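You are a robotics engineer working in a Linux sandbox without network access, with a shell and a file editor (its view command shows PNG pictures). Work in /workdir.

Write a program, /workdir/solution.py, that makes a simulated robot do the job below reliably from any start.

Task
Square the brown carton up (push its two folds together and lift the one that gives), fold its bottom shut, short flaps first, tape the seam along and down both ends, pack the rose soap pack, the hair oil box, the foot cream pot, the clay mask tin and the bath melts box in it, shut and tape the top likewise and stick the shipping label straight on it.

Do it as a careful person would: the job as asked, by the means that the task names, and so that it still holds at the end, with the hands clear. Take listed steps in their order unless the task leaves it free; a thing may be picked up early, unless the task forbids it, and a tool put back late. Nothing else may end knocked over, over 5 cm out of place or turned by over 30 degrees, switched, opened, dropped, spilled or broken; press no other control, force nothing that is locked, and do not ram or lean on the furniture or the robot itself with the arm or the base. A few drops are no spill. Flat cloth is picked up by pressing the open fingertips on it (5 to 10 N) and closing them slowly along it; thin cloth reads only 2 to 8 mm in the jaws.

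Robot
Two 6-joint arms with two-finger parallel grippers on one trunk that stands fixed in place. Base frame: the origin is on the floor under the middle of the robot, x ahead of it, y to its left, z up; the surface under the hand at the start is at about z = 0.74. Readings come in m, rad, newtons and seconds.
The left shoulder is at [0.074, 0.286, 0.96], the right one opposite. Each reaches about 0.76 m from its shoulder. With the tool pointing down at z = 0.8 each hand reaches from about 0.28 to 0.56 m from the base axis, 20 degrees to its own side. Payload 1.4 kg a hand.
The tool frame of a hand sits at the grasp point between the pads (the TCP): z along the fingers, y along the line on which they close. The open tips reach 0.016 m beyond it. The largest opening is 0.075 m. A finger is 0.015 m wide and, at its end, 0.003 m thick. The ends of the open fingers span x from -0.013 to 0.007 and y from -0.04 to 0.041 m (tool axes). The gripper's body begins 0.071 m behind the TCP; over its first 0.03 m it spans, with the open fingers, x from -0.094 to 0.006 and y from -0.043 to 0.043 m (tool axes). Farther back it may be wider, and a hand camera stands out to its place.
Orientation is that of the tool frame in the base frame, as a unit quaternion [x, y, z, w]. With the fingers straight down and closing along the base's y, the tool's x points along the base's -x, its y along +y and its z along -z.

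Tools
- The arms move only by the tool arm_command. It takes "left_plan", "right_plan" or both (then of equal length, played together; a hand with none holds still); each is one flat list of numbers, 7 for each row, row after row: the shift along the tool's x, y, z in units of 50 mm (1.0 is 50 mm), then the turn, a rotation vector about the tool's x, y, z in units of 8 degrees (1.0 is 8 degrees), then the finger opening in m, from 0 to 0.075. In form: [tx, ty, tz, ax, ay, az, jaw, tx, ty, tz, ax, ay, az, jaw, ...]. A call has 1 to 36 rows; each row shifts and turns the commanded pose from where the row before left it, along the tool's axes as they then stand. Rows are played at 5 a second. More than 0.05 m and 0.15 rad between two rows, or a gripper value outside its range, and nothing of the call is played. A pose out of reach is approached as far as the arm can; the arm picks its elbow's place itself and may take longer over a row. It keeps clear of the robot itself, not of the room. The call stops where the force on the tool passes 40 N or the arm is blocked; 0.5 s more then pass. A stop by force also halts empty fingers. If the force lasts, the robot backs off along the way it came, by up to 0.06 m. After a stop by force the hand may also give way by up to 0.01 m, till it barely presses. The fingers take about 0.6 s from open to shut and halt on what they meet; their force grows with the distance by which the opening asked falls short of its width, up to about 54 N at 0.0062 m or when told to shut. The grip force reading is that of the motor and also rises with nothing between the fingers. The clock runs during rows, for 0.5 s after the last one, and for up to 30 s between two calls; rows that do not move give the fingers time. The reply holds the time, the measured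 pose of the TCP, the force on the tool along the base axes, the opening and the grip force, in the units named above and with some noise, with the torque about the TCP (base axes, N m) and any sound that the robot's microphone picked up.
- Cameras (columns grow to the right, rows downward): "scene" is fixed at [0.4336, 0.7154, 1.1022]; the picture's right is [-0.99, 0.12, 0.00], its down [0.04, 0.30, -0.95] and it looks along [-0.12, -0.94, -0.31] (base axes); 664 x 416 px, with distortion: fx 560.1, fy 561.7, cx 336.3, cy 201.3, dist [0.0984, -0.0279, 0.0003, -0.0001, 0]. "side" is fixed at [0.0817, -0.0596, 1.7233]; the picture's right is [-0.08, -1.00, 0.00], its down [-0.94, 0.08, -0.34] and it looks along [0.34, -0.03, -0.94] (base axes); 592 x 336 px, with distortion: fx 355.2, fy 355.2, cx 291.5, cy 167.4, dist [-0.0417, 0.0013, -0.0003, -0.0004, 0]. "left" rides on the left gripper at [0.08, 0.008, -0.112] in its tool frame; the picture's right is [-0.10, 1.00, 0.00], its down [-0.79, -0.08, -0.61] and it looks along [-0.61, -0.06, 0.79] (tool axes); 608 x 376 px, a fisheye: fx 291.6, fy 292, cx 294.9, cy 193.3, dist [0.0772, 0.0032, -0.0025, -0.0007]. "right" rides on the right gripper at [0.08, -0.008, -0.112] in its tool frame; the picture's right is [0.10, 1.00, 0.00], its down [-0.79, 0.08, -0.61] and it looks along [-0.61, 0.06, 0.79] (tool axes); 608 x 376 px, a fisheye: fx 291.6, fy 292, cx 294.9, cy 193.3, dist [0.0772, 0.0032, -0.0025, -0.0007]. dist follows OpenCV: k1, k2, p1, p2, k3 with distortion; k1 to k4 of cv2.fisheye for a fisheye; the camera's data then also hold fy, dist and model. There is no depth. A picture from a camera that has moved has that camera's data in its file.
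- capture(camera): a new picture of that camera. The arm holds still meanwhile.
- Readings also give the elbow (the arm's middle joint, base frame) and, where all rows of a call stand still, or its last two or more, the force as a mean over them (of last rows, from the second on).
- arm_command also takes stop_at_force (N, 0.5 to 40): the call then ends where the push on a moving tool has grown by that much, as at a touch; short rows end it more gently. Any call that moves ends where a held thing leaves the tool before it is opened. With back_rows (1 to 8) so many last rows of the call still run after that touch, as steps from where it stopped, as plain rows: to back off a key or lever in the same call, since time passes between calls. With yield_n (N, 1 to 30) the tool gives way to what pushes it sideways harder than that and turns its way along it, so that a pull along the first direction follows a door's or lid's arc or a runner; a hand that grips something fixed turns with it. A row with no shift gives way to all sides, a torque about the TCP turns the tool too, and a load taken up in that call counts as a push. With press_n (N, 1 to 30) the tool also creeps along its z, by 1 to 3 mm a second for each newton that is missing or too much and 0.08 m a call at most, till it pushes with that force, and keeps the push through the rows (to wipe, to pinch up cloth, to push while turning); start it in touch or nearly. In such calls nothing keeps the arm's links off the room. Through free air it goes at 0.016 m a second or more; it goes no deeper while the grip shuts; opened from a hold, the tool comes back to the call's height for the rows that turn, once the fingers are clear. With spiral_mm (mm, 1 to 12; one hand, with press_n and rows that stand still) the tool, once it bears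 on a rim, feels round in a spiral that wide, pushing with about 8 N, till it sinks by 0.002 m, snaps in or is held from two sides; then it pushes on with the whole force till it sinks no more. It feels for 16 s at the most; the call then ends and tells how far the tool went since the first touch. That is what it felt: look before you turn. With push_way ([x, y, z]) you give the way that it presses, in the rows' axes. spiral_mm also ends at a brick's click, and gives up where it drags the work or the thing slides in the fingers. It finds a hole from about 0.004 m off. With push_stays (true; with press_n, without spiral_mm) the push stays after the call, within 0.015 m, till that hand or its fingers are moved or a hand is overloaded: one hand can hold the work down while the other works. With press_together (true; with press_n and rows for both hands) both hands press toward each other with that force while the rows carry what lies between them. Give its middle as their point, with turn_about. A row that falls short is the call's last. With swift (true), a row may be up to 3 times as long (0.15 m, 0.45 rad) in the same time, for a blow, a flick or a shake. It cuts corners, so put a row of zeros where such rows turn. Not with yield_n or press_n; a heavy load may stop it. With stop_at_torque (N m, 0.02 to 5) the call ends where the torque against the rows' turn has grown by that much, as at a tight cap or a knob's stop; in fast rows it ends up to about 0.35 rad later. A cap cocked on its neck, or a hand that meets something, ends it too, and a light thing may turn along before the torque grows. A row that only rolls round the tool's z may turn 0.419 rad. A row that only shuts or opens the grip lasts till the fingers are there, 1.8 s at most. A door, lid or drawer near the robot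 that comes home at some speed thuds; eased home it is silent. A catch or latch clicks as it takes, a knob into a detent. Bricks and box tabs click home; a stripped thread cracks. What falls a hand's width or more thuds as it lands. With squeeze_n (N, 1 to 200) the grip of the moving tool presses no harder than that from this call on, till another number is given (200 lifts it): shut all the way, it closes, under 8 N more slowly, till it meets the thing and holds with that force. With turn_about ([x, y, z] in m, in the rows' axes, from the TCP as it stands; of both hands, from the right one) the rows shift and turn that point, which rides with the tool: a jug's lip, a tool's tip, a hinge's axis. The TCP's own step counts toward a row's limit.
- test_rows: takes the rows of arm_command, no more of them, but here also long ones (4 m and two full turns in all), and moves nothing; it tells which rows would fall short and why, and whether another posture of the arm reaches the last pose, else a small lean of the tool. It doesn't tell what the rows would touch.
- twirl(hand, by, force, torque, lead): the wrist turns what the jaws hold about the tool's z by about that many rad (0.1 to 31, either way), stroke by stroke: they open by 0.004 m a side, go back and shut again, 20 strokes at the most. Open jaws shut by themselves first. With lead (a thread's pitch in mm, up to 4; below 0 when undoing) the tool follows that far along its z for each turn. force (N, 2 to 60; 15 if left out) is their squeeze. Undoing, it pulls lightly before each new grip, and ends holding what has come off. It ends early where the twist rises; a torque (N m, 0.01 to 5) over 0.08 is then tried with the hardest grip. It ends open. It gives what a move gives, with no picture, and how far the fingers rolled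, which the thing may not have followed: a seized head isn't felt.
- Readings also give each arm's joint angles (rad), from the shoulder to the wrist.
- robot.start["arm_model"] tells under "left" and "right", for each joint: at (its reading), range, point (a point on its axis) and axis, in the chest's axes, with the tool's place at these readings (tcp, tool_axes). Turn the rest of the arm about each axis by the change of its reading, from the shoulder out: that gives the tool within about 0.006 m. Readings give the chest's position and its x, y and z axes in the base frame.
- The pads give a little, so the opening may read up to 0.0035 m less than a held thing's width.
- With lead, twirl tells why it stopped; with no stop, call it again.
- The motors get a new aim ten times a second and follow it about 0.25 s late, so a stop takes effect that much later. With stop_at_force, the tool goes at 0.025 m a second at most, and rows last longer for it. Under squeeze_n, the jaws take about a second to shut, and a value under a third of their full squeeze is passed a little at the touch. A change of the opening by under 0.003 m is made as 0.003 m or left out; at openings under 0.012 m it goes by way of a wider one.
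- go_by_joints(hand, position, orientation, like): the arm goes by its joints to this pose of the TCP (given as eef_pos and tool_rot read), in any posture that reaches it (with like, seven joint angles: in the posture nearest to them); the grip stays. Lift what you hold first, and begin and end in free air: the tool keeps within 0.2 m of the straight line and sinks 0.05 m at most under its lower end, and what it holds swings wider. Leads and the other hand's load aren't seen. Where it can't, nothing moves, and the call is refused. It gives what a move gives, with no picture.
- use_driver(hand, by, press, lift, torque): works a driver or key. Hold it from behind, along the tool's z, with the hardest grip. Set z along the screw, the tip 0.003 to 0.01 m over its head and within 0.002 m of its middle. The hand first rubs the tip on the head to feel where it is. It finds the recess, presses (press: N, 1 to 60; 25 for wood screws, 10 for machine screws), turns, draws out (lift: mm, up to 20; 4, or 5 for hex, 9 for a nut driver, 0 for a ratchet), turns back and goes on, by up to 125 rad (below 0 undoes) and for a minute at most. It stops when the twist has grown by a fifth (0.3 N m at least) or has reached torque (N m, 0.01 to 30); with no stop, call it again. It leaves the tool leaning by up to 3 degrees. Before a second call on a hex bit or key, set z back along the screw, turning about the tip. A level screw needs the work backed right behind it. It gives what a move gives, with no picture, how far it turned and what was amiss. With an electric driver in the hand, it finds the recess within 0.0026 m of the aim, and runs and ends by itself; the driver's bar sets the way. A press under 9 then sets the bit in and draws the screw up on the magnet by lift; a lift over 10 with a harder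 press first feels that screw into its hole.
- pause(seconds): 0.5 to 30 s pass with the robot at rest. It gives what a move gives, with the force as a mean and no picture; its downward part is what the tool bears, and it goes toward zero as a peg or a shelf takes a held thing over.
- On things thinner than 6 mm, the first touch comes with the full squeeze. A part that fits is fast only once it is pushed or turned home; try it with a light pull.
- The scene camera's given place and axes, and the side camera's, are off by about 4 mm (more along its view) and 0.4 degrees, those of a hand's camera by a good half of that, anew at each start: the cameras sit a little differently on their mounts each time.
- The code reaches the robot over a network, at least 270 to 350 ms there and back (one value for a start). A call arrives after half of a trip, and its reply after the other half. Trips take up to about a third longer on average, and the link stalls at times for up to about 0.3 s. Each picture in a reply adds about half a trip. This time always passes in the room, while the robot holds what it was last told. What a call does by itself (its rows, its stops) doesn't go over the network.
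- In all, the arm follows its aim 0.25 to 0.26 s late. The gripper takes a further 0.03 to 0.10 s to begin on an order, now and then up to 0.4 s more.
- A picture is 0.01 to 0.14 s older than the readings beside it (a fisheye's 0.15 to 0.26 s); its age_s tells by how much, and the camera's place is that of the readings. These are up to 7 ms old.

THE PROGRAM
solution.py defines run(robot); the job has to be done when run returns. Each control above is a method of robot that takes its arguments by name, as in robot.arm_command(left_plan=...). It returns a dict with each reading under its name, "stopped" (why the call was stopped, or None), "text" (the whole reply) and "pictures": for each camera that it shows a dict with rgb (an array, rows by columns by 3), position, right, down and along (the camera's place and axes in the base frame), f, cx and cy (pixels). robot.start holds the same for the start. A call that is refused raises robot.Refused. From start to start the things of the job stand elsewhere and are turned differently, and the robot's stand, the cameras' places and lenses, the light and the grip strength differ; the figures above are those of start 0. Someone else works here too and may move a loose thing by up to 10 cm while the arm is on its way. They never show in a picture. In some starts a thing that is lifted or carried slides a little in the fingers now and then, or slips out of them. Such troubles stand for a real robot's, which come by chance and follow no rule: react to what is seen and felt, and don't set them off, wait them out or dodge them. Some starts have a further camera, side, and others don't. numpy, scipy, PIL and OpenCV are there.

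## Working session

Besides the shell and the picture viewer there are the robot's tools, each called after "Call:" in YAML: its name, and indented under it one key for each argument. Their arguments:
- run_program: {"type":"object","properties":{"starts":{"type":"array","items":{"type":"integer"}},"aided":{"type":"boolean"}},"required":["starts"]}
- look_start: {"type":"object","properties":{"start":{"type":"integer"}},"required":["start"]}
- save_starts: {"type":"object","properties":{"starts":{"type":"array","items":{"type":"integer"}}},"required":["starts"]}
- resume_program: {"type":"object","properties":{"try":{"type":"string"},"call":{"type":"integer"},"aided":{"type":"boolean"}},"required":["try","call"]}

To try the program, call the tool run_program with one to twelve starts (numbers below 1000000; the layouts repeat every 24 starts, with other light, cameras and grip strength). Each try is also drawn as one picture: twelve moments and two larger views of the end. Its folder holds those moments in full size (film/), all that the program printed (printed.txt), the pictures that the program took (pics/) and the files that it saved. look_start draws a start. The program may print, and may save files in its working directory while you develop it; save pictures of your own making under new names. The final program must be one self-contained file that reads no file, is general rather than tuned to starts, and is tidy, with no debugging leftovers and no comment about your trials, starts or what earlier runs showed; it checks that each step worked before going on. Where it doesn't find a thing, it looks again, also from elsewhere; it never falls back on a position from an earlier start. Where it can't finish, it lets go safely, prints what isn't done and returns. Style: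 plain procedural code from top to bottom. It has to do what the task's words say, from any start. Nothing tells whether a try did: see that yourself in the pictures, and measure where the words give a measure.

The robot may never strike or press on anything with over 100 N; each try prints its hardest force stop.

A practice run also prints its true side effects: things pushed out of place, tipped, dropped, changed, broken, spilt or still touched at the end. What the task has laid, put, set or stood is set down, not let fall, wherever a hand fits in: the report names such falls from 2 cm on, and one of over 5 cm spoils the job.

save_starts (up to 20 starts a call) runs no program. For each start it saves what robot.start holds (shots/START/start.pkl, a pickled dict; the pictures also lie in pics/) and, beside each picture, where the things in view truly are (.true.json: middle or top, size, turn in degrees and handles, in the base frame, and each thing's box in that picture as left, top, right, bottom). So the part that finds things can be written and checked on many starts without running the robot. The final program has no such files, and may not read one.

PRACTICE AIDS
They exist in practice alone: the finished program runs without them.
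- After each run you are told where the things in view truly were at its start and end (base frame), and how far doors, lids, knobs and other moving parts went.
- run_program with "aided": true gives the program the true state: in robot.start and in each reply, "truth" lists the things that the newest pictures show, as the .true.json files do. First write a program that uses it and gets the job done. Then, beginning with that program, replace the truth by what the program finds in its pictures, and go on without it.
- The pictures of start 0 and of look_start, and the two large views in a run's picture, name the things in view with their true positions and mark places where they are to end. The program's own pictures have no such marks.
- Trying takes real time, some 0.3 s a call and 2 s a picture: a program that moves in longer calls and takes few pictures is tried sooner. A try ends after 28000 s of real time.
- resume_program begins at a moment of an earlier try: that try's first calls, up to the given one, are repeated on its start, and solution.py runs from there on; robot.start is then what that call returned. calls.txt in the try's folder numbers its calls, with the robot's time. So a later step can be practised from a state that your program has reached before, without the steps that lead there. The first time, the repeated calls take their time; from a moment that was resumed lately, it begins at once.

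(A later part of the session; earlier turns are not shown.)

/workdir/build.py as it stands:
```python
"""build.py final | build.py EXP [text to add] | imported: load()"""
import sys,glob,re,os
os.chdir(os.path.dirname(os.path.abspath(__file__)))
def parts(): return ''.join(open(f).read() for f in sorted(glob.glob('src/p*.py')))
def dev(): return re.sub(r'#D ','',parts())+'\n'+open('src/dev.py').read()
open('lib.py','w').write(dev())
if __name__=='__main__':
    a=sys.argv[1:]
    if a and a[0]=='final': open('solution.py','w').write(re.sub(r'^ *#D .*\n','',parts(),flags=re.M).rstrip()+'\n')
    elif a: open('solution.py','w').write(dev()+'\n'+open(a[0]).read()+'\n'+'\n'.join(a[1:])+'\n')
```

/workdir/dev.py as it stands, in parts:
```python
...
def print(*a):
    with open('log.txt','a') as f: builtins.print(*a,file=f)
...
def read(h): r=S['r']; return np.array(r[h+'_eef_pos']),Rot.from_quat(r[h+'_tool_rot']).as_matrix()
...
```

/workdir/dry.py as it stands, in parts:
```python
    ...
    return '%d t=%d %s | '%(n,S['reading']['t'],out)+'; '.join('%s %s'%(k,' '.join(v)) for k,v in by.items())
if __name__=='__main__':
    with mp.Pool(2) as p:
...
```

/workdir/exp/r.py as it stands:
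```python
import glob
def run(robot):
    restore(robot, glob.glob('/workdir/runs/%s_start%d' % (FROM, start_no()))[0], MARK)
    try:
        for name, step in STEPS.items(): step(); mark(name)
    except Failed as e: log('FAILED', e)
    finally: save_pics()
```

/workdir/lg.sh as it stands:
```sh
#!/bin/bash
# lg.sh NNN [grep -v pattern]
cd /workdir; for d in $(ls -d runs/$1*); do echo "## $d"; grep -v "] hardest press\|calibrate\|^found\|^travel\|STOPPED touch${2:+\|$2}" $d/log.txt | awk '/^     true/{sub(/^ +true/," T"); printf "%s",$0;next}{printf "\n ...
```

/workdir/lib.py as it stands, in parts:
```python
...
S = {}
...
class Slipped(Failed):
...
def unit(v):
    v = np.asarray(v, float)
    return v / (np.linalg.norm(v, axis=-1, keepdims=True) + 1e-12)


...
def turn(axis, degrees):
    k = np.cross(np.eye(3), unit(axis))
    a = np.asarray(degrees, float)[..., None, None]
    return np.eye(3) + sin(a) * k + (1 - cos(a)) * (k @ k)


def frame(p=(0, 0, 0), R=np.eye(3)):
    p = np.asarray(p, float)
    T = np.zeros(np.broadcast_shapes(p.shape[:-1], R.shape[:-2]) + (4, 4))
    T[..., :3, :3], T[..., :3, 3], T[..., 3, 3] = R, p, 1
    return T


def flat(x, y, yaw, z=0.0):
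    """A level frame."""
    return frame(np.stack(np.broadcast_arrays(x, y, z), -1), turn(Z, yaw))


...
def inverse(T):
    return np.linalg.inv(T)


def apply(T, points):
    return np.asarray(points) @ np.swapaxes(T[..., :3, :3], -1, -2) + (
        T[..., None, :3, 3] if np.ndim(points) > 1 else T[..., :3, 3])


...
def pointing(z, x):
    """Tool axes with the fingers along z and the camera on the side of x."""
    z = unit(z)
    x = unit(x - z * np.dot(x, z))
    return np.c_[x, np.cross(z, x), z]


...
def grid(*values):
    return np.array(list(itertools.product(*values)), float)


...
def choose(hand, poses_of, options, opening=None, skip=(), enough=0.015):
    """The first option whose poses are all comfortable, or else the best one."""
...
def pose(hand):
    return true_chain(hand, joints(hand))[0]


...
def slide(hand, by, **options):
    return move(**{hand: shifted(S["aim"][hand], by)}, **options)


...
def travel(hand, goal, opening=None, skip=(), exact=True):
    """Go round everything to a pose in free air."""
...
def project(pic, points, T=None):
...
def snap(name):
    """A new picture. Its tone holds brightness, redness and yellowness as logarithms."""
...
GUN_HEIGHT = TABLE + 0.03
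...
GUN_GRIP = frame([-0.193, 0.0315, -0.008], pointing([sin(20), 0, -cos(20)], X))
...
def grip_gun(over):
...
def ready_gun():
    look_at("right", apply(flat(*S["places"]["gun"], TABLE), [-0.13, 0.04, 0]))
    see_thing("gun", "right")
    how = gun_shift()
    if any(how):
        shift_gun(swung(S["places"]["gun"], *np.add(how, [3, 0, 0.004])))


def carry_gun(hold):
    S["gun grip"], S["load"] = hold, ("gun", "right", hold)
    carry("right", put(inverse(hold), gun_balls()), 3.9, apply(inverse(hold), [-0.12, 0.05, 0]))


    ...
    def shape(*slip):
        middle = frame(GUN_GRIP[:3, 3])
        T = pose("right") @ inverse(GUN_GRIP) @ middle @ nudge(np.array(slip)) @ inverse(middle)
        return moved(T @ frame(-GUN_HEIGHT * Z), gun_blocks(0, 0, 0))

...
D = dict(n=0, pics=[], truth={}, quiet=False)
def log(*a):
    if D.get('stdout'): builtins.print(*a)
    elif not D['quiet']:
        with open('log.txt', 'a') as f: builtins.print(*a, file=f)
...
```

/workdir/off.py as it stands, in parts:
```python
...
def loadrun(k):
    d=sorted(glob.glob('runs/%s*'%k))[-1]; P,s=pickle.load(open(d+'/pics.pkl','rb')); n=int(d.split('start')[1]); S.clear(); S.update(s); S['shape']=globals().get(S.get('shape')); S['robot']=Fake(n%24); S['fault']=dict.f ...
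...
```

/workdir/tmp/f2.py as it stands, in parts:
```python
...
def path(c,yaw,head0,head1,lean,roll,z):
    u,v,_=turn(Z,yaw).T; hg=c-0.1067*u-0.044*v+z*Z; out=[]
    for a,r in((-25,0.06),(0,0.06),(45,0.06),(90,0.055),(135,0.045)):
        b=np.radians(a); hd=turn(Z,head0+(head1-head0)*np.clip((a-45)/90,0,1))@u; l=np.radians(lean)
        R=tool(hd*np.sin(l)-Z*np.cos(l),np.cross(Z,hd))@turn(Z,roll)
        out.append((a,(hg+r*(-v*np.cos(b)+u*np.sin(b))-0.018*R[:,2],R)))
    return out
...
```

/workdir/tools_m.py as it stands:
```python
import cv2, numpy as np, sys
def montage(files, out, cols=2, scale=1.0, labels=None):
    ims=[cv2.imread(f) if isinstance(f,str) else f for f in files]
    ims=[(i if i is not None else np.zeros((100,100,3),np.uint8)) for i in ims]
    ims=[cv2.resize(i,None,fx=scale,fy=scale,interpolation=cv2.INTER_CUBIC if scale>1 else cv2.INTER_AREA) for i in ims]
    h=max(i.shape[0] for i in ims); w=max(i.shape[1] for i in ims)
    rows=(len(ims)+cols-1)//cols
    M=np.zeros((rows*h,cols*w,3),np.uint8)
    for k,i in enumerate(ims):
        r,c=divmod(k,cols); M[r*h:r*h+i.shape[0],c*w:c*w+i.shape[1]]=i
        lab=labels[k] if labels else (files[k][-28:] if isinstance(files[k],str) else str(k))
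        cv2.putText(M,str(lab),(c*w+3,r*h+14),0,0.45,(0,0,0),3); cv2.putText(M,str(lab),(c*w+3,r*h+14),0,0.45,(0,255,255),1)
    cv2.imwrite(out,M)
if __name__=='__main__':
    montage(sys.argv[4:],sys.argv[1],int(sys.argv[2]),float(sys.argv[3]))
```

View /workdir/runs/095_start16/film.png

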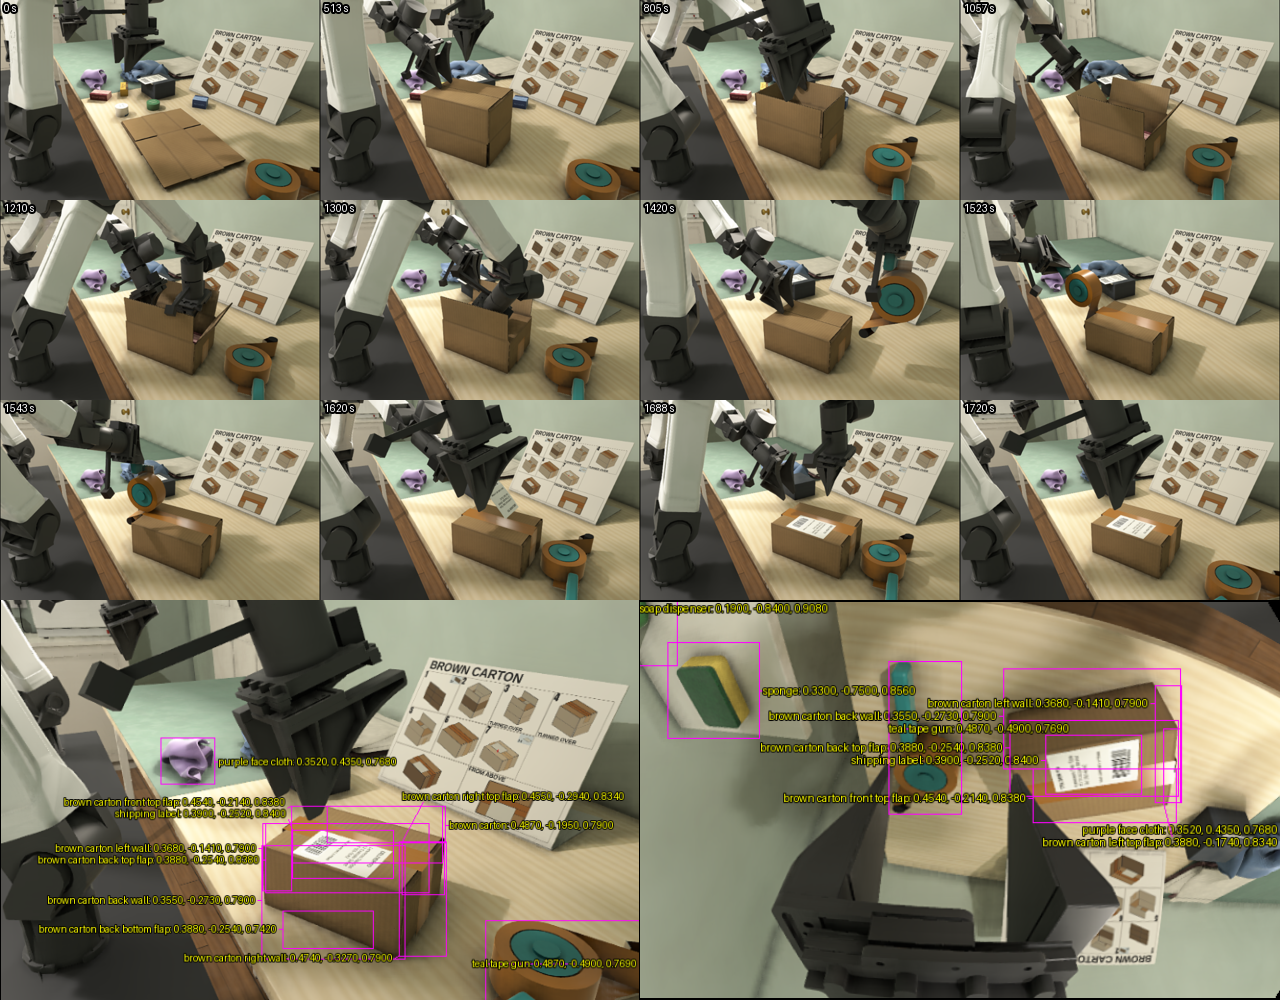

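```bash
cd /workdir; for f in $(grep -l "snap" runs/*/log.txt); do echo "## $f"; grep -v "^travel\|^choose\|hardest\|^     true \[" $f | awk '/^     true stz/{sub(/^ +true/," T"); printf "%s",$0;next}{printf "\n%s",$0}' | grep -B2 -A1 "heard: snap" | tr -s ' ' | sed 's/| l [^|]*|/|/; s/ w21\..//; s/t=[0-9]* //' | cut -c1-130; done | tail -90
```

```text
 seen [ 0.447 -0.18 -59.018 87.689 85.673 89.581 84.817 86.703] 0.75 err 1 0 yaw -1.0 sh 87
## runs/080_start6/log.txt
 [739] roll 96 12 at 89 -9 2 drift 8 6 -1 F 4 2 -3 rips 16
 [740] roll 70 12 at 73 -17 -7 drift 7 12 -1 F 4 2 -3 rips 16
 [741] heard: snap, rip
 [741] roll 20 12 at 39 -14 -4 drift 1 15 -1 F 5 2 -4 rips 17
--
 [748] roll -35 12 at -41 -11 -12 drift 15 15 -1 F 2 0 -2 rips 17
 [749] roll -49 12 at -54 -5 -9 drift 15 15 -1 F 2 1 -1 rips 17
 [750] heard: snap
 [750] roll -62 12 at -80 5 -14 drift 15 12 -1 F 0 0 -1 rips 17
## runs/082_start6/log.txt
[311] down | r 287 83 934 F -4 4 -1 T stz -113 -1 -59
 seen [ 0.447 -0.167 -55.374 89.093 79.64 86.656 87.385 91.523] 0.83 err 1 0 yaw -0.4 sh 88
 [318] heard: snap
[325] laid | r 504 -585 761 F -4 2 5
--
 [410] roll -125 14 at -132 2 6 drift 3 -8 -4 F 3 -2 -5 rips 23
[423] down | r 311 25 978 F -5 5 -2 T stz -105 -1 -60
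 [427] heard: snap
 seen [ 0.463 -0.179 -54.559 89.748 88.009 72.716 89.641 78.116] 0.09 err -35 -227 yaw -13.6 sh 88
## runs/089_start0/log.txt
[339] steep 65 | r 213 -86 1037 F 1 1 -2 T stz -125 -1 -65 rips 12
[343] steep 75 | r 239 -107 1042 F 0 -1 -4 T stz -126 -4 -66 rips 12
 [345] heard: snap
[346] steep 85 | r 266 -126 1043 F -1 -2 -6 T stz -129 -3 -66 rips 12
## runs/095_start0/log.txt
 [360] roll -120 -50 at -95 7 -4 drift 7 -15 -15 F -21 -1 17 rips 10
[360] down | r 243 53 1008 F -13 17 17 T stz -95 7 -4
 [364] heard: snap
[367] steep 45 | r 260 38 1018 F 1 0 -7 T stz -129 0 -56 rips 10
## runs/095_start13/log.txt
[385] steep 75 | r 298 -45 1040 F 1 3 -1 T stz -129 -1 -67 rips 14
[389] steep 85 | r 318 -72 1039 F -2 -1 -6 T stz -131 -3 -68 rips 14
 [391] heard: snap
 seen [ 0.375 -0.167 -51.953 83.115 97.909 86.963 96.497 92.91 ] 0.34 err -40 49 yaw -1.0 sh 89
## runs/095_start16/log.txt
[354] steep 75 | r 288 -34 1045 F 0 0 -4 T stz -130 0 -67 rips 15
[358] steep 85 | r 307 -63 1047 F 0 0 -2 T stz -133 0 -65 rips 15
 [360] heard: snap
 seen [ 0.363 -0.163 -56.291 95.061 97.694 80.887 96.628 87.228] 0.37 err -29 42 yaw -0.3 sh 89
--
 [819] roll -102 12 at -119 9 5 drift 6 -4 -3 F 3 -2 -5 rips 30
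[831] down | r 284 28 917 F -5 6 -2 T stz -111 1 -48
 [834] heard: snap, rip
[839] steep 45 | r 294 10 948 F 0 1 -5 T stz -130 1 -54 rips 35
--
[855] steep 85 | r 363 -101 986 F -3 1 0 T stz -132 19 -53 rips 35
 seen [ 0.423 -0.237 -60.298 91.63 100.42 87.729 100.804 86.081] 0.84 err 1 -4 yaw -0.3 sh 89
 [860] heard: snap
[866] laid | r 478 -464 762 F -3 2 2
## runs/095_start20/log.txt
 [336] roll -125 14 at -137 6 11 drift 7 -9 1 F -2 2 -4 rips 10
[348] down | r 250 43 997 F -5 6 -2 T stz -112 0 -49
 [353] heard: snap
[355] steep 45 | r 261 33 1019 F -1 -2 -6 T stz -131 1 -57 rips 13
## runs/095_start21/log.txt
[354] steep 65 | r 274 -14 1035 F -1 1 -5 T stz -131 -2 -69 rips 11
[357] steep 75 | r 295 -40 1043 F 0 1 -2 T stz -130 -1 -66 rips 11
 [359] heard: snap
[359] steep 85 | r 317 -68 1044 F 1 2 -2 T stz -129 0 -66 rips 11
--
 seen gun [ 0.61 -0.335 41.221] 0.67 err 139 53 yaw 0.2
 in hand [ 0.001 -0. -0.001 0.046 -0.747 -1.117] 0.60
 [748] heard: snap, rip
 [757] roll 96 12 at 109 1 13 drift -6 -7 -3 F 4 1 -1 rips 15
 [759] heard: snap
[759] half | r 409 -192 1048 F 3 0 3 T stz 15 0 12
## runs/095_start7/log.txt
[361] steep 75 | r 291 -84 1047 F 0 2 -4 T stz -129 3 -65 rips 15
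[365] steep 85 | r 310 -111 1046 F -2 0 -5 T stz -133 1 -67 rips 15
 [367] heard: snap
 seen [ 0.378 -0.219 -53.13 86.666 89.141 91.093 88.326 89.429] 0.31 err -25 31 yaw -0.1 sh 89
--
 seen gun [ 0.508 -0.553 11.049] 0.73 err 145 -23 yaw -1.0
 in hand [ 0.004 -0. -0. 0.509 -0.298 0.705] 0.75
 [790] heard: snap, rip
 [799] roll 96 12 at 110 1 10 drift -3 -6 -1 F 5 2 -1 rips 19
--
[818] held | r 305 -36 982 F 0 -2 4
 [820] roll -125 14 at -138 7 5 drift 5 -5 4 F 2 -1 -4 rips 29
 [834] heard: snap, rip
[834] down | r 298 -12 923 F -5 8 -1 T stz -113 1 -50
 [839] heard: snap, thud
[842] steep 45 | r 308 -25 945 F 0 1 -6 T stz -128 -2 -56 rips 33
## runs/095_start9/log.txt
 [367] roll -120 -50 at -91 6 2 drift 6 -13 -15 F -20 1 17 rips 10
[367] down | r 259 54 1010 F -11 17 17 T stz -91 6 2
 [372] heard: snap
[374] steep 45 | r 274 39 1019 F 0 1 -4 T stz -130 2 -56 rips 10
```

```bash
cd /workdir; cat > tmp/t3.py <<'E'
import sys; sys.path.insert(0,'/workdir')
from off import *
for k in (0,7,9,13,16,20,21):
    P,n=loadrun('095_start%d'%k); print(k,[p['eye'].round(2).tolist() for p in P if p['name']=='scene'][0], len(P))
E
OMP_NUM_THREADS=1 python3 tmp/t3.py; cat sh2.py; ls runs/095_start20/pics | sed -n '/34[0-9]_\|35[0-9]_\|36[0-9]_/p' | grep png | tr '\n' ' '
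```

```text
0 [0.43, 0.72, 1.1] 133
7 [-0.03, -0.72, 1.29] 266
9 [0.01, -0.8, 1.12] 125
13 [0.07, -0.91, 1.26] 195
16 [0.09, -0.75, 1.19] 270
20 [-0.08, -0.67, 1.22] 116
21 [-0.09, 0.84, 1.12] 251
import sys,pickle,subprocess,numpy as np,os,glob
from tools_m import montage
a=sys.argv[1:]; d=sorted(glob.glob('runs/%s*'%a[0]))[-1] if a[0]!='-' else sorted(glob.glob('runs/*'))[-1]
P=pickle.load(open(d+'/pics.pkl','rb'))[0]; cols=int(a[1]); sc=float(a[2])
if len(a)>3:
    k=a[3].split(','); rng=[[int(v) for v in x.split('-')] for x in k if x[0].isdigit()]; nm=[x for x in k if not x[0].isdigit()]
    P=[p for p in P if (not nm or p['name'] in nm) and (not rng or any(r[0]<=p['n']<=r[-1] for r in rng))]
print(len(P))
montage([np.clip(255*(p['rgb'][:,:,::-1]/255.)**0.85,0,255).astype(np.uint8) for p in P],'tmp/a.png',cols,sc,[p['tag'] for p in P])
348_scene.png 359_scene.png 360_side.png 
```

```bash
cd /workdir; cat > tmp/t4.py <<'E'
import sys; sys.path.insert(0,'/workdir')
from off import *
def zoom(k,lo,hi,c,w=70,h=55,s=3,cam='scene'):
    P,n=loadrun(k); out=[]
    for p in P:
        if lo<=p['n']<=hi and p['name']==cam:
            x,y=project(p,np.array([c]))[0].astype(int); x0=np.clip(x-w,0,p['rgb'].shape[1]-2*w); y0=np.clip(y-h,0,p['rgb'].shape[0]-2*h)
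            im=cv2.resize(p['rgb'][y0:y0+2*h,x0:x0+2*w,::-1],None,fx=s,fy=s,interpolation=cv2.INTER_CUBIC); im=np.clip(255*(im/255.)**.8,0,255).astype(np.uint8); cv2.putText(im,k[4:]+' '+p['tag'],(3,14),0,.5,(0,255,255)); out.append(im)
    return out
if __name__=='__main__':
    o=zoom('095_start21',345,366,[0.35,-0.08,0.88],w=52,h=52,s=3)[:8]
    o+=[0*o[0]]*(8-len(o))
    cv2.imwrite('tmp/a.png',np.vstack([np.hstack(o[:4]),np.hstack(o[4:])]))
E
OMP_NUM_THREADS=1 python3 tmp/t4.py
```

```text
(no output)
```

View /workdir/tmp/a.png

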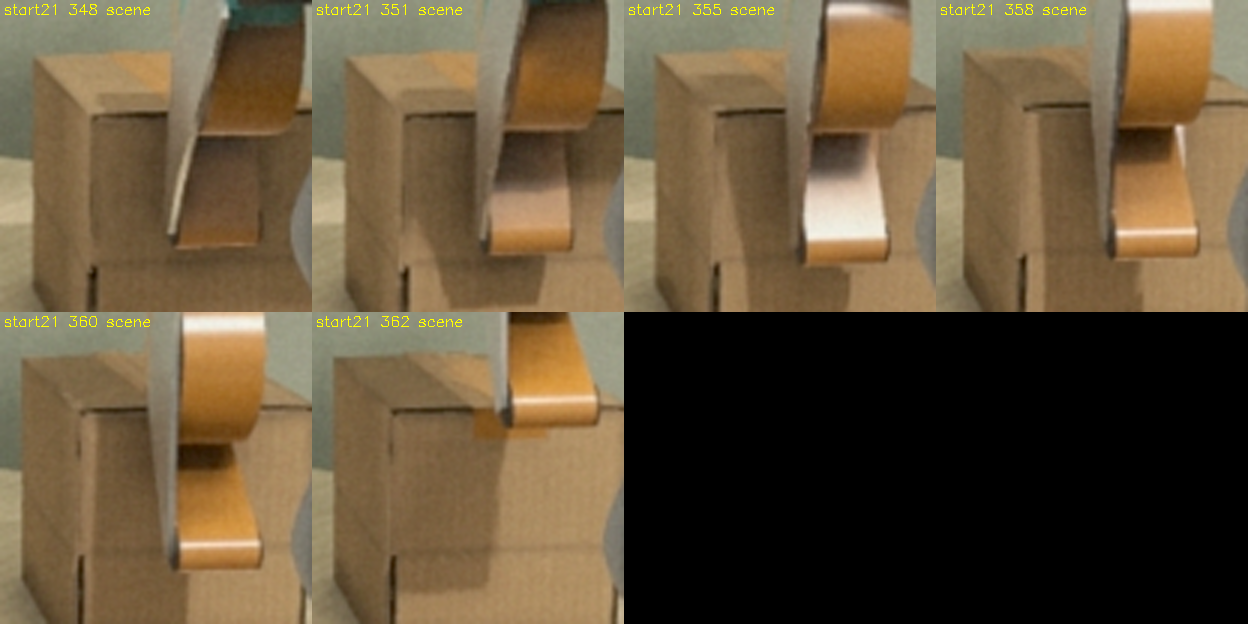

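```bash
cd /workdir; cat > tmp/t5.py <<'E'
import sys; sys.path.insert(0,'/workdir')
from off import *
import re
P,n=loadrun('095_start21')
log_=open('runs/095_start21/log.txt').read()
G=[np.array(m.split(),float) for m in re.findall(r'seen gun \[(.*?)\]',log_)]; print(G[:8])
print([p['tag'] for p in P if 255<p['n']<312 or 365<p['n']<400 or 705<p['n']<748])
E
OMP_NUM_THREADS=1 python3 tmp/t5.py; grep -n "seen gun\|^==\|laid" runs/095_start21/log.txt | cut -c1-70
```

```text
[array([ 0.602, -0.454,  7.722]), array([ 0.605, -0.45 , 10.281]), array([ 0.609, -0.334, 41.057]), array([ 0.608, -0.336, 39.057]), array([ 0.61 , -0.335, 41.221]), array([  0.64 ,  -0.306, -58.089]), array([  0.745,  -0.236, -14.914]), array([  0.625,  -0.31 , -56.171])]
['257 scene', '258 side', '259 right', '270 scene', '271 side', '272 right', '281 scene', '282 side', '283 left', '284 right', '375 left', '378 right', '381 scene', '382 side', '383 left', '386 scene', '387 side', '388 left', '389 right', '399 scene', '706 right', '713 scene', '714 side', '715 left', '716 right', '718 scene', '719 side', '720 right', '722 scene', '723 side', '724 right', '733 scene', '734 side', '735 left', '736 right']
53:== 0 at call 57 t=174 find the things
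54:== 1 at call 57 t=174 bring the goods within reach
66:== crack2 at call 84 t=227 
85:== 2 at call 110 t=286 square the carton up
117:== 3 at call 189 t=423 fold the short bottom flaps
127:== 4 at call 242 t=509 fold the long bottom flaps
134:   seen gun [ 0.602 -0.454  7.722] 0.52 
137:   seen gun [ 0.605 -0.45  10.281] 0.72 err 146 -24 yaw 0.3
138:== ready5 at call 268 t=550 
140:   seen gun [ 0.609 -0.334 41.057] 0.59 err 139 53 yaw 0.1
176:[371] laid t=724 | l 237 411 1031 F 0 0 -1 w0.0 | r 443 -436 762 F
186:== 5 at call 383 t=756 tape the bottom
195:== 6 at call 402 t=788 turn the carton over
218:== 7 at call 456 t=882 open its top
229:== 8 at call 485 t=938 pack the rose soap pack
248:== 9 at call 533 t=1023 pack the hair oil box
259:== 10 at call 561 t=1070 pack the foot cream pot
269:== 11 at call 590 t=1119 pack the clay mask tin
286:== 12 at call 636 t=1205 pack the bath melts box
293:== 13 at call 652 t=1240 fold the short top flaps
303:== 14 at call 706 t=1327 fold the long top flaps
311:   seen gun [ 0.608 -0.336 39.057] 0.57 err 137 52 yaw -1.9
313:== ready15 at call 720 t=1349 
315:   seen gun [ 0.61  -0.335 41.221] 0.67 err 139 53 yaw 0.2
355:[821] laid t=1528 | l 241 422 1028 F 1 0 2 w0.0 | r 472 -418 851 F
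379:   seen gun [  0.64   -0.306 -58.089] 0.02 err -21 -186 yaw 18.9
380:   seen gun [  0.745  -0.236 -14.914] 0.06 err 84 -116 yaw -27.9
384:   seen gun [  0.625  -0.31  -56.171] 0.02 err -36 -190 yaw 20.8
385:   seen gun [  0.744  -0.237 -13.83 ] 0.07 err 83 -117 yaw -26.8
389:   seen gun [  0.623  -0.309 -56.93 ] 0.02 err -38 -189 yaw 20.1
390:   seen gun [ 0.778 -0.157 29.104] 0.07 err 117 -37 yaw 16.1
394:   seen gun [  0.638  -0.307 -50.169] 0.02 err -23 -187 yaw 26.8
395:   seen gun [ 0.773 -0.19  13.544] 0.08 err 112 -70 yaw 0.5
407:   seen gun [  0.592  -0.323 -49.325] 0.01 err -69 -203 yaw 27.7
408:   seen gun [  0.743  -0.234 -15.678] 0.07 err 82 -114 yaw -28.7
412:   seen gun [  0.616  -0.308 -58.177] 0.02 err -45 -188 yaw 18.8
413:   seen gun [ 0.76  -0.219 -2.786] 0.07 err 99 -99 yaw -15.8
417:   seen gun [  0.616  -0.309 -58.459] 0.02 err -45 -189 yaw 18.5
418:   seen gun [ 0.764 -0.21   2.579] 0.07 err 103 -90 yaw -10.4
422:   seen gun [  0.618  -0.308 -57.801] 0.02 err -43 -188 yaw 19.2
423:   seen gun [ 0.773 -0.186 15.24 ] 0.08 err 112 -66 yaw 2.2
```

```bash
cd /workdir; cat > tmp/t5.py <<'E'
import sys; sys.path.insert(0,'/workdir')
from off import *
P,n=loadrun('095_start21'); out=[]
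for k,G in ((259,[0.605,-0.45,10.3]),(272,[0.609,-0.334,41.06]),(720,[0.61,-0.335,41.2])):
    p=[p for p in P if p['n']==k][0]; T=flat(*G,GUN_HEIGHT+0.02); r=0.0004
    xs=np.arange(-0.11,0.05,r); ys=np.arange(0.12,-0.05,-r); Q=np.stack([*np.meshgrid(xs,ys),np.zeros((len(ys),len(xs)))],-1)
    px=project(p,apply(T,Q.reshape(-1,3))).reshape(len(ys),len(xs),2).astype(np.float32); im=cv2.remap(p['rgb'][:,:,::-1],px,None,cv2.INTER_CUBIC)
    for x in np.arange(-0.1,0.05,0.02):
        for y in np.arange(-0.04,0.12,0.02): cv2.circle(im,(int((x+0.11)/r),int((0.12-y)/r)),3 if abs(x)+abs(y)<1e-6 else 1,(0,0,255),-1)
    out.append(im); print(apply(inverse(T),p['eye']))
cv2.imwrite('tmp/a.png',np.hstack(out))
E
OMP_NUM_THREADS=1 python3 tmp/t5.py
```

```text
[-0.311  0.032  0.138]
[-0.155  0.049  0.196]
[-0.287  0.234  0.159]
```

View /workdir/tmp/a.png

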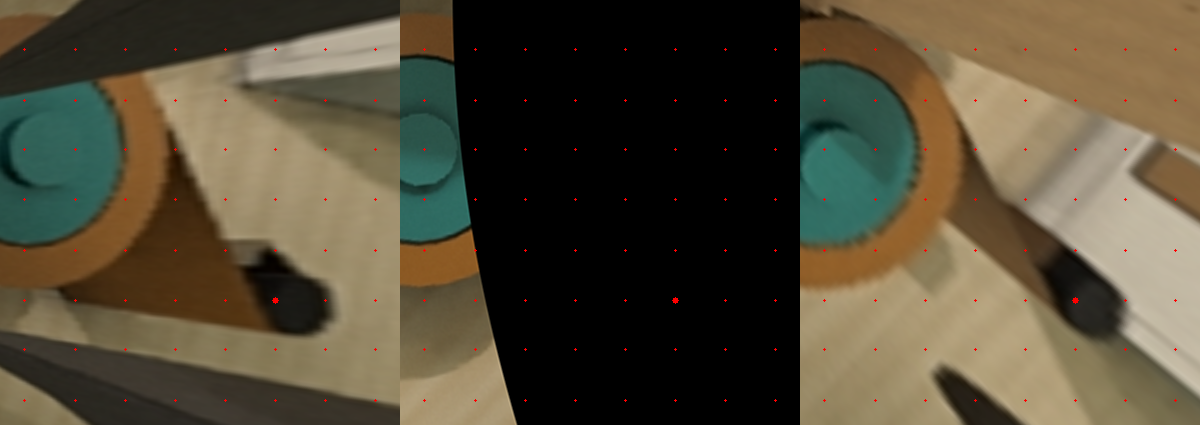

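```bash
cd /workdir; cat > tmp/x1.py <<'E'
def closeup():
    ready_gun(); grip_gun(True); del S['things']['gun']; carry_gun(GUN_GRIP); slide('right',0.1*Z)
    G=flat(0.40,0.02,75,0.88); travel('right',G@GUN_GRIP)
    for d in ([0,0,1],[0.7,0.2,0.7],[0.3,0.8,0.6],[1,0.3,0.15]):
        target=apply(G,[-0.01,0.01,0]); d=unit(G[:3,:3]@d)
        def view(dist,roll,off):
            R=pointing(-d,X if abs(d[0])<.9 else Y)@turn(Z,roll)@turn(X,off)
            return [frame(target+dist*d,R)@inverse(S['mount']['left'])]
        how,e=choose('left',view,grid([0.1,0.12,0.15],range(0,360,30),[0,-15,15]),0.075,(),0.008)
        if e>0:
            travel('left',view(*how)[0],0.075); snap('left'); D['pics'][-1]['G']=pose('right')@inverse(GUN_GRIP)
E
python3 build.py exp/r.py "FROM='095';MARK='1';STEPS=dict(a=lambda:closeup())" "$(cat tmp/x1.py)"
```

```text
(no output)
```

Call:
resume_program:
  try: "095_start21"
  call: 57

```text
start 21: the program ran to its end; ended at 227 s after 32 calls; force stops 0; side effects: order gun is still touched; picture: runs/096_start21/film.png
truly, at the start (base frame, m): brown carton middle [0.425, -0.055, 0.742], turned -90.0 degrees; rose soap pack middle [0.282, 0.244, 0.754], turned -91.0 degrees; brown carton inside top [0.383, -0.055, 0.818], turned -90.0 degrees; hair oil box middle [0.371, 0.323, 0.757], turned -178.0 degrees; foot cream pot middle [0.379, 0.224, 0.759], turned 116.0 degrees; clay mask tin middle [0.375, 0.123, 0.754], turned 92.0 degrees; bath melts box middle [0.611, 0.04, 0.758], turned -162.0 degrees; shipping label middle [0.54, 0.215, 0.815], turned -90.0 degrees; brown carton left bottom flap middle [0.343, -0.025, 0.748], turned to 0.0 degrees (shut 90.0, open 0.0); brown carton front bottom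 flap middle [0.339, -0.055, 0.742], turned to 0.0 degrees (shut 90.0, open 0.0); purple face cloth middle [0.352, 0.485, 0.768], its own corners [[0.375, 0.597, 0.743], [0.41, 0.48, 0.745], [0.318, 0.37, 0.743], [0.416, 0.502, 0.786]], 21% lying open; brown carton back bottom flap middle [0.339, -0.205, 0.751], turned to 0.0 degrees (shut 90.0, open 0.0); brown carton left wall middle [0.425, -0.025, 0.748], turned to 2.0 degrees (shut 90.0, open 0.0); brown carton right bottom flap middle [0.343, -0.235, 0.744], turned to -0.0 degrees (shut 90.0, open 0.0); brown carton back wall middle [0.425, -0.205, 0.751], turned to 178.0 degrees (shut 90.0, open 0.0); brown carton left top flap middle [0.507, -0.025, 0.748], turned to 0.0 degrees (shut 90.0, open 0.0)
truly, at the end (base frame, m): brown carton middle [0.425, -0.055, 0.742], turned -90.0 degrees; rose soap pack middle [0.282, 0.244, 0.754], turned -91.0 degrees; brown carton inside top [0.383, -0.055, 0.818], turned -90.0 degrees; hair oil box middle [0.371, 0.323, 0.757], turned -178.0 degrees; foot cream pot middle [0.379, 0.224, 0.759], turned 116.0 degrees; clay mask tin middle [0.375, 0.123, 0.754], turned 92.0 degrees; bath melts box middle [0.611, 0.04, 0.758], turned -162.0 degrees; shipping label middle [0.54, 0.215, 0.815], turned -90.0 degrees; teal tape gun middle [0.317, -0.103, 0.876], turned 75.0 degrees; brown carton left wall middle [0.425, -0.025, 0.748], turned to 2.0 degrees (shut 90.0, open 0.0); brown carton left bottom flap middle [0.343, -0.025, 0.748], turned to 0.0 degrees (shut 90.0, open 0.0); brown carton back bottom flap middle [0.339, -0.205, 0.751], turned to 0.0 degrees (shut 90.0, open 0.0); brown carton left top flap middle [0.507, -0.025, 0.748], turned to 0.0 degrees (shut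 90.0, open 0.0); brown carton front bottom flap middle [0.339, -0.055, 0.742], turned to 0.0 degrees (shut 90.0, open 0.0); brown carton right bottom flap middle [0.343, -0.235, 0.744], turned to -0.0 degrees (shut 90.0, open 0.0); brown carton front top flap middle [0.511, -0.055, 0.742], turned to 0.0 degrees (shut 90.0, open 0.0)
truly, parts that move: brown carton left bottom flap turns from 90 (shut) to 0 (open) degrees: 0 at the start, 0 to 0 on the way, 0 at the end; brown carton front bottom flap turns from 90 (shut) to 0 (open) degrees: 0 at the start, 0 to 0 on the way, 0 at the end; brown carton back bottom flap turns from 90 (shut) to 0 (open) degrees: 0 at the start, 0 to 0 on the way, 0 at the end; brown carton left wall turns from 90 (shut) to 0 (open) degrees: 2 at the start, 2 to 2 on the way, 2 at the end; brown carton right bottom flap turns from 90 (shut) to 0 (open) degrees: -0 at the start, -0 to -0 on the way, -0 at the end; brown carton back wall turns from 90 (shut) to 0 (open) degrees: 178 at the start, 178 to 178 on the way, 178 at the end; brown carton left top flap turns from 90 (shut) to 0 (open) degrees: 0 at the start, 0 to 0 on the way, 0 at the end; soap dispenser pump slides from 0 (shut) to 13 (open) mm: -0 at the start, -0 to -0 on the way, -0 at the end
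```

```bash
cd /workdir; N=14 ./lg.sh 096; cat > tmp/t5.py <<'E'
import sys; sys.path.insert(0,'/workdir')
from off import *
P,n=loadrun('096'); out=[]
for p in P:
    if 'G' in p:
        G=p['G']; x,y=project(p,apply(G,[[-0.01,0.01,0]]))[0].astype(int); w=100; x0=np.clip(x-w,0,608-2*w); y0=np.clip(y-w,0,376-2*w); s=3
        im=cv2.resize(p['rgb'][y0:y0+2*w,x0:x0+2*w,::-1],None,fx=s,fy=s,interpolation=cv2.INTER_CUBIC); im=np.clip(255*(im/255.)**.7,0,255).astype(np.uint8)
        for q,c in zip(project(p,apply(G,[[0,0,.024],[.02,0,.024],[0,.02,.024],[0,0,-.024]])),((255,255,255),(0,0,255),(0,255,0),(255,0,0))): cv2.circle(im,tuple(((q-[x0,y0]+.5)*s).astype(int).tolist()),3,c,-1)
        out.append(im); print(apply(inverse(G),p['eye']))
out+=[0*out[0]]*(4-len(out)); cv2.imwrite('tmp/a.png',np.vstack([np.hstack(out[:2]),np.hstack(out[2:])]))
E
OMP_NUM_THREADS=1 python3 tmp/t5.py
```

```text
## runs/096_start21

choose right viewing [ 0. 0. 35.] ease 0.031
 seen gun [ 0.603 -0.448 8.951] 0.59 err 144 -22 yaw -1.0
choose right taking [10. 0.09 0. ] ease 0.004
 seen gun [ 0.605 -0.449 10.253] 0.69 err 146 -23 yaw 0.3
 seen gun [ 0.519 -0.42 21.778] 0.67 err 60 6 yaw 11.8
choose left view [ 0.1 240. -15. ] ease 0.005
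choose left view [ 0.1 210. -15. ] ease -0.004
choose left view [ 0.1 210. -15. ] ease -0.001
choose left view [ 0.1 300. -15. ] ease -0.001
== a2 at call 89 t=226 

[-0.01   0.015  0.098]
```

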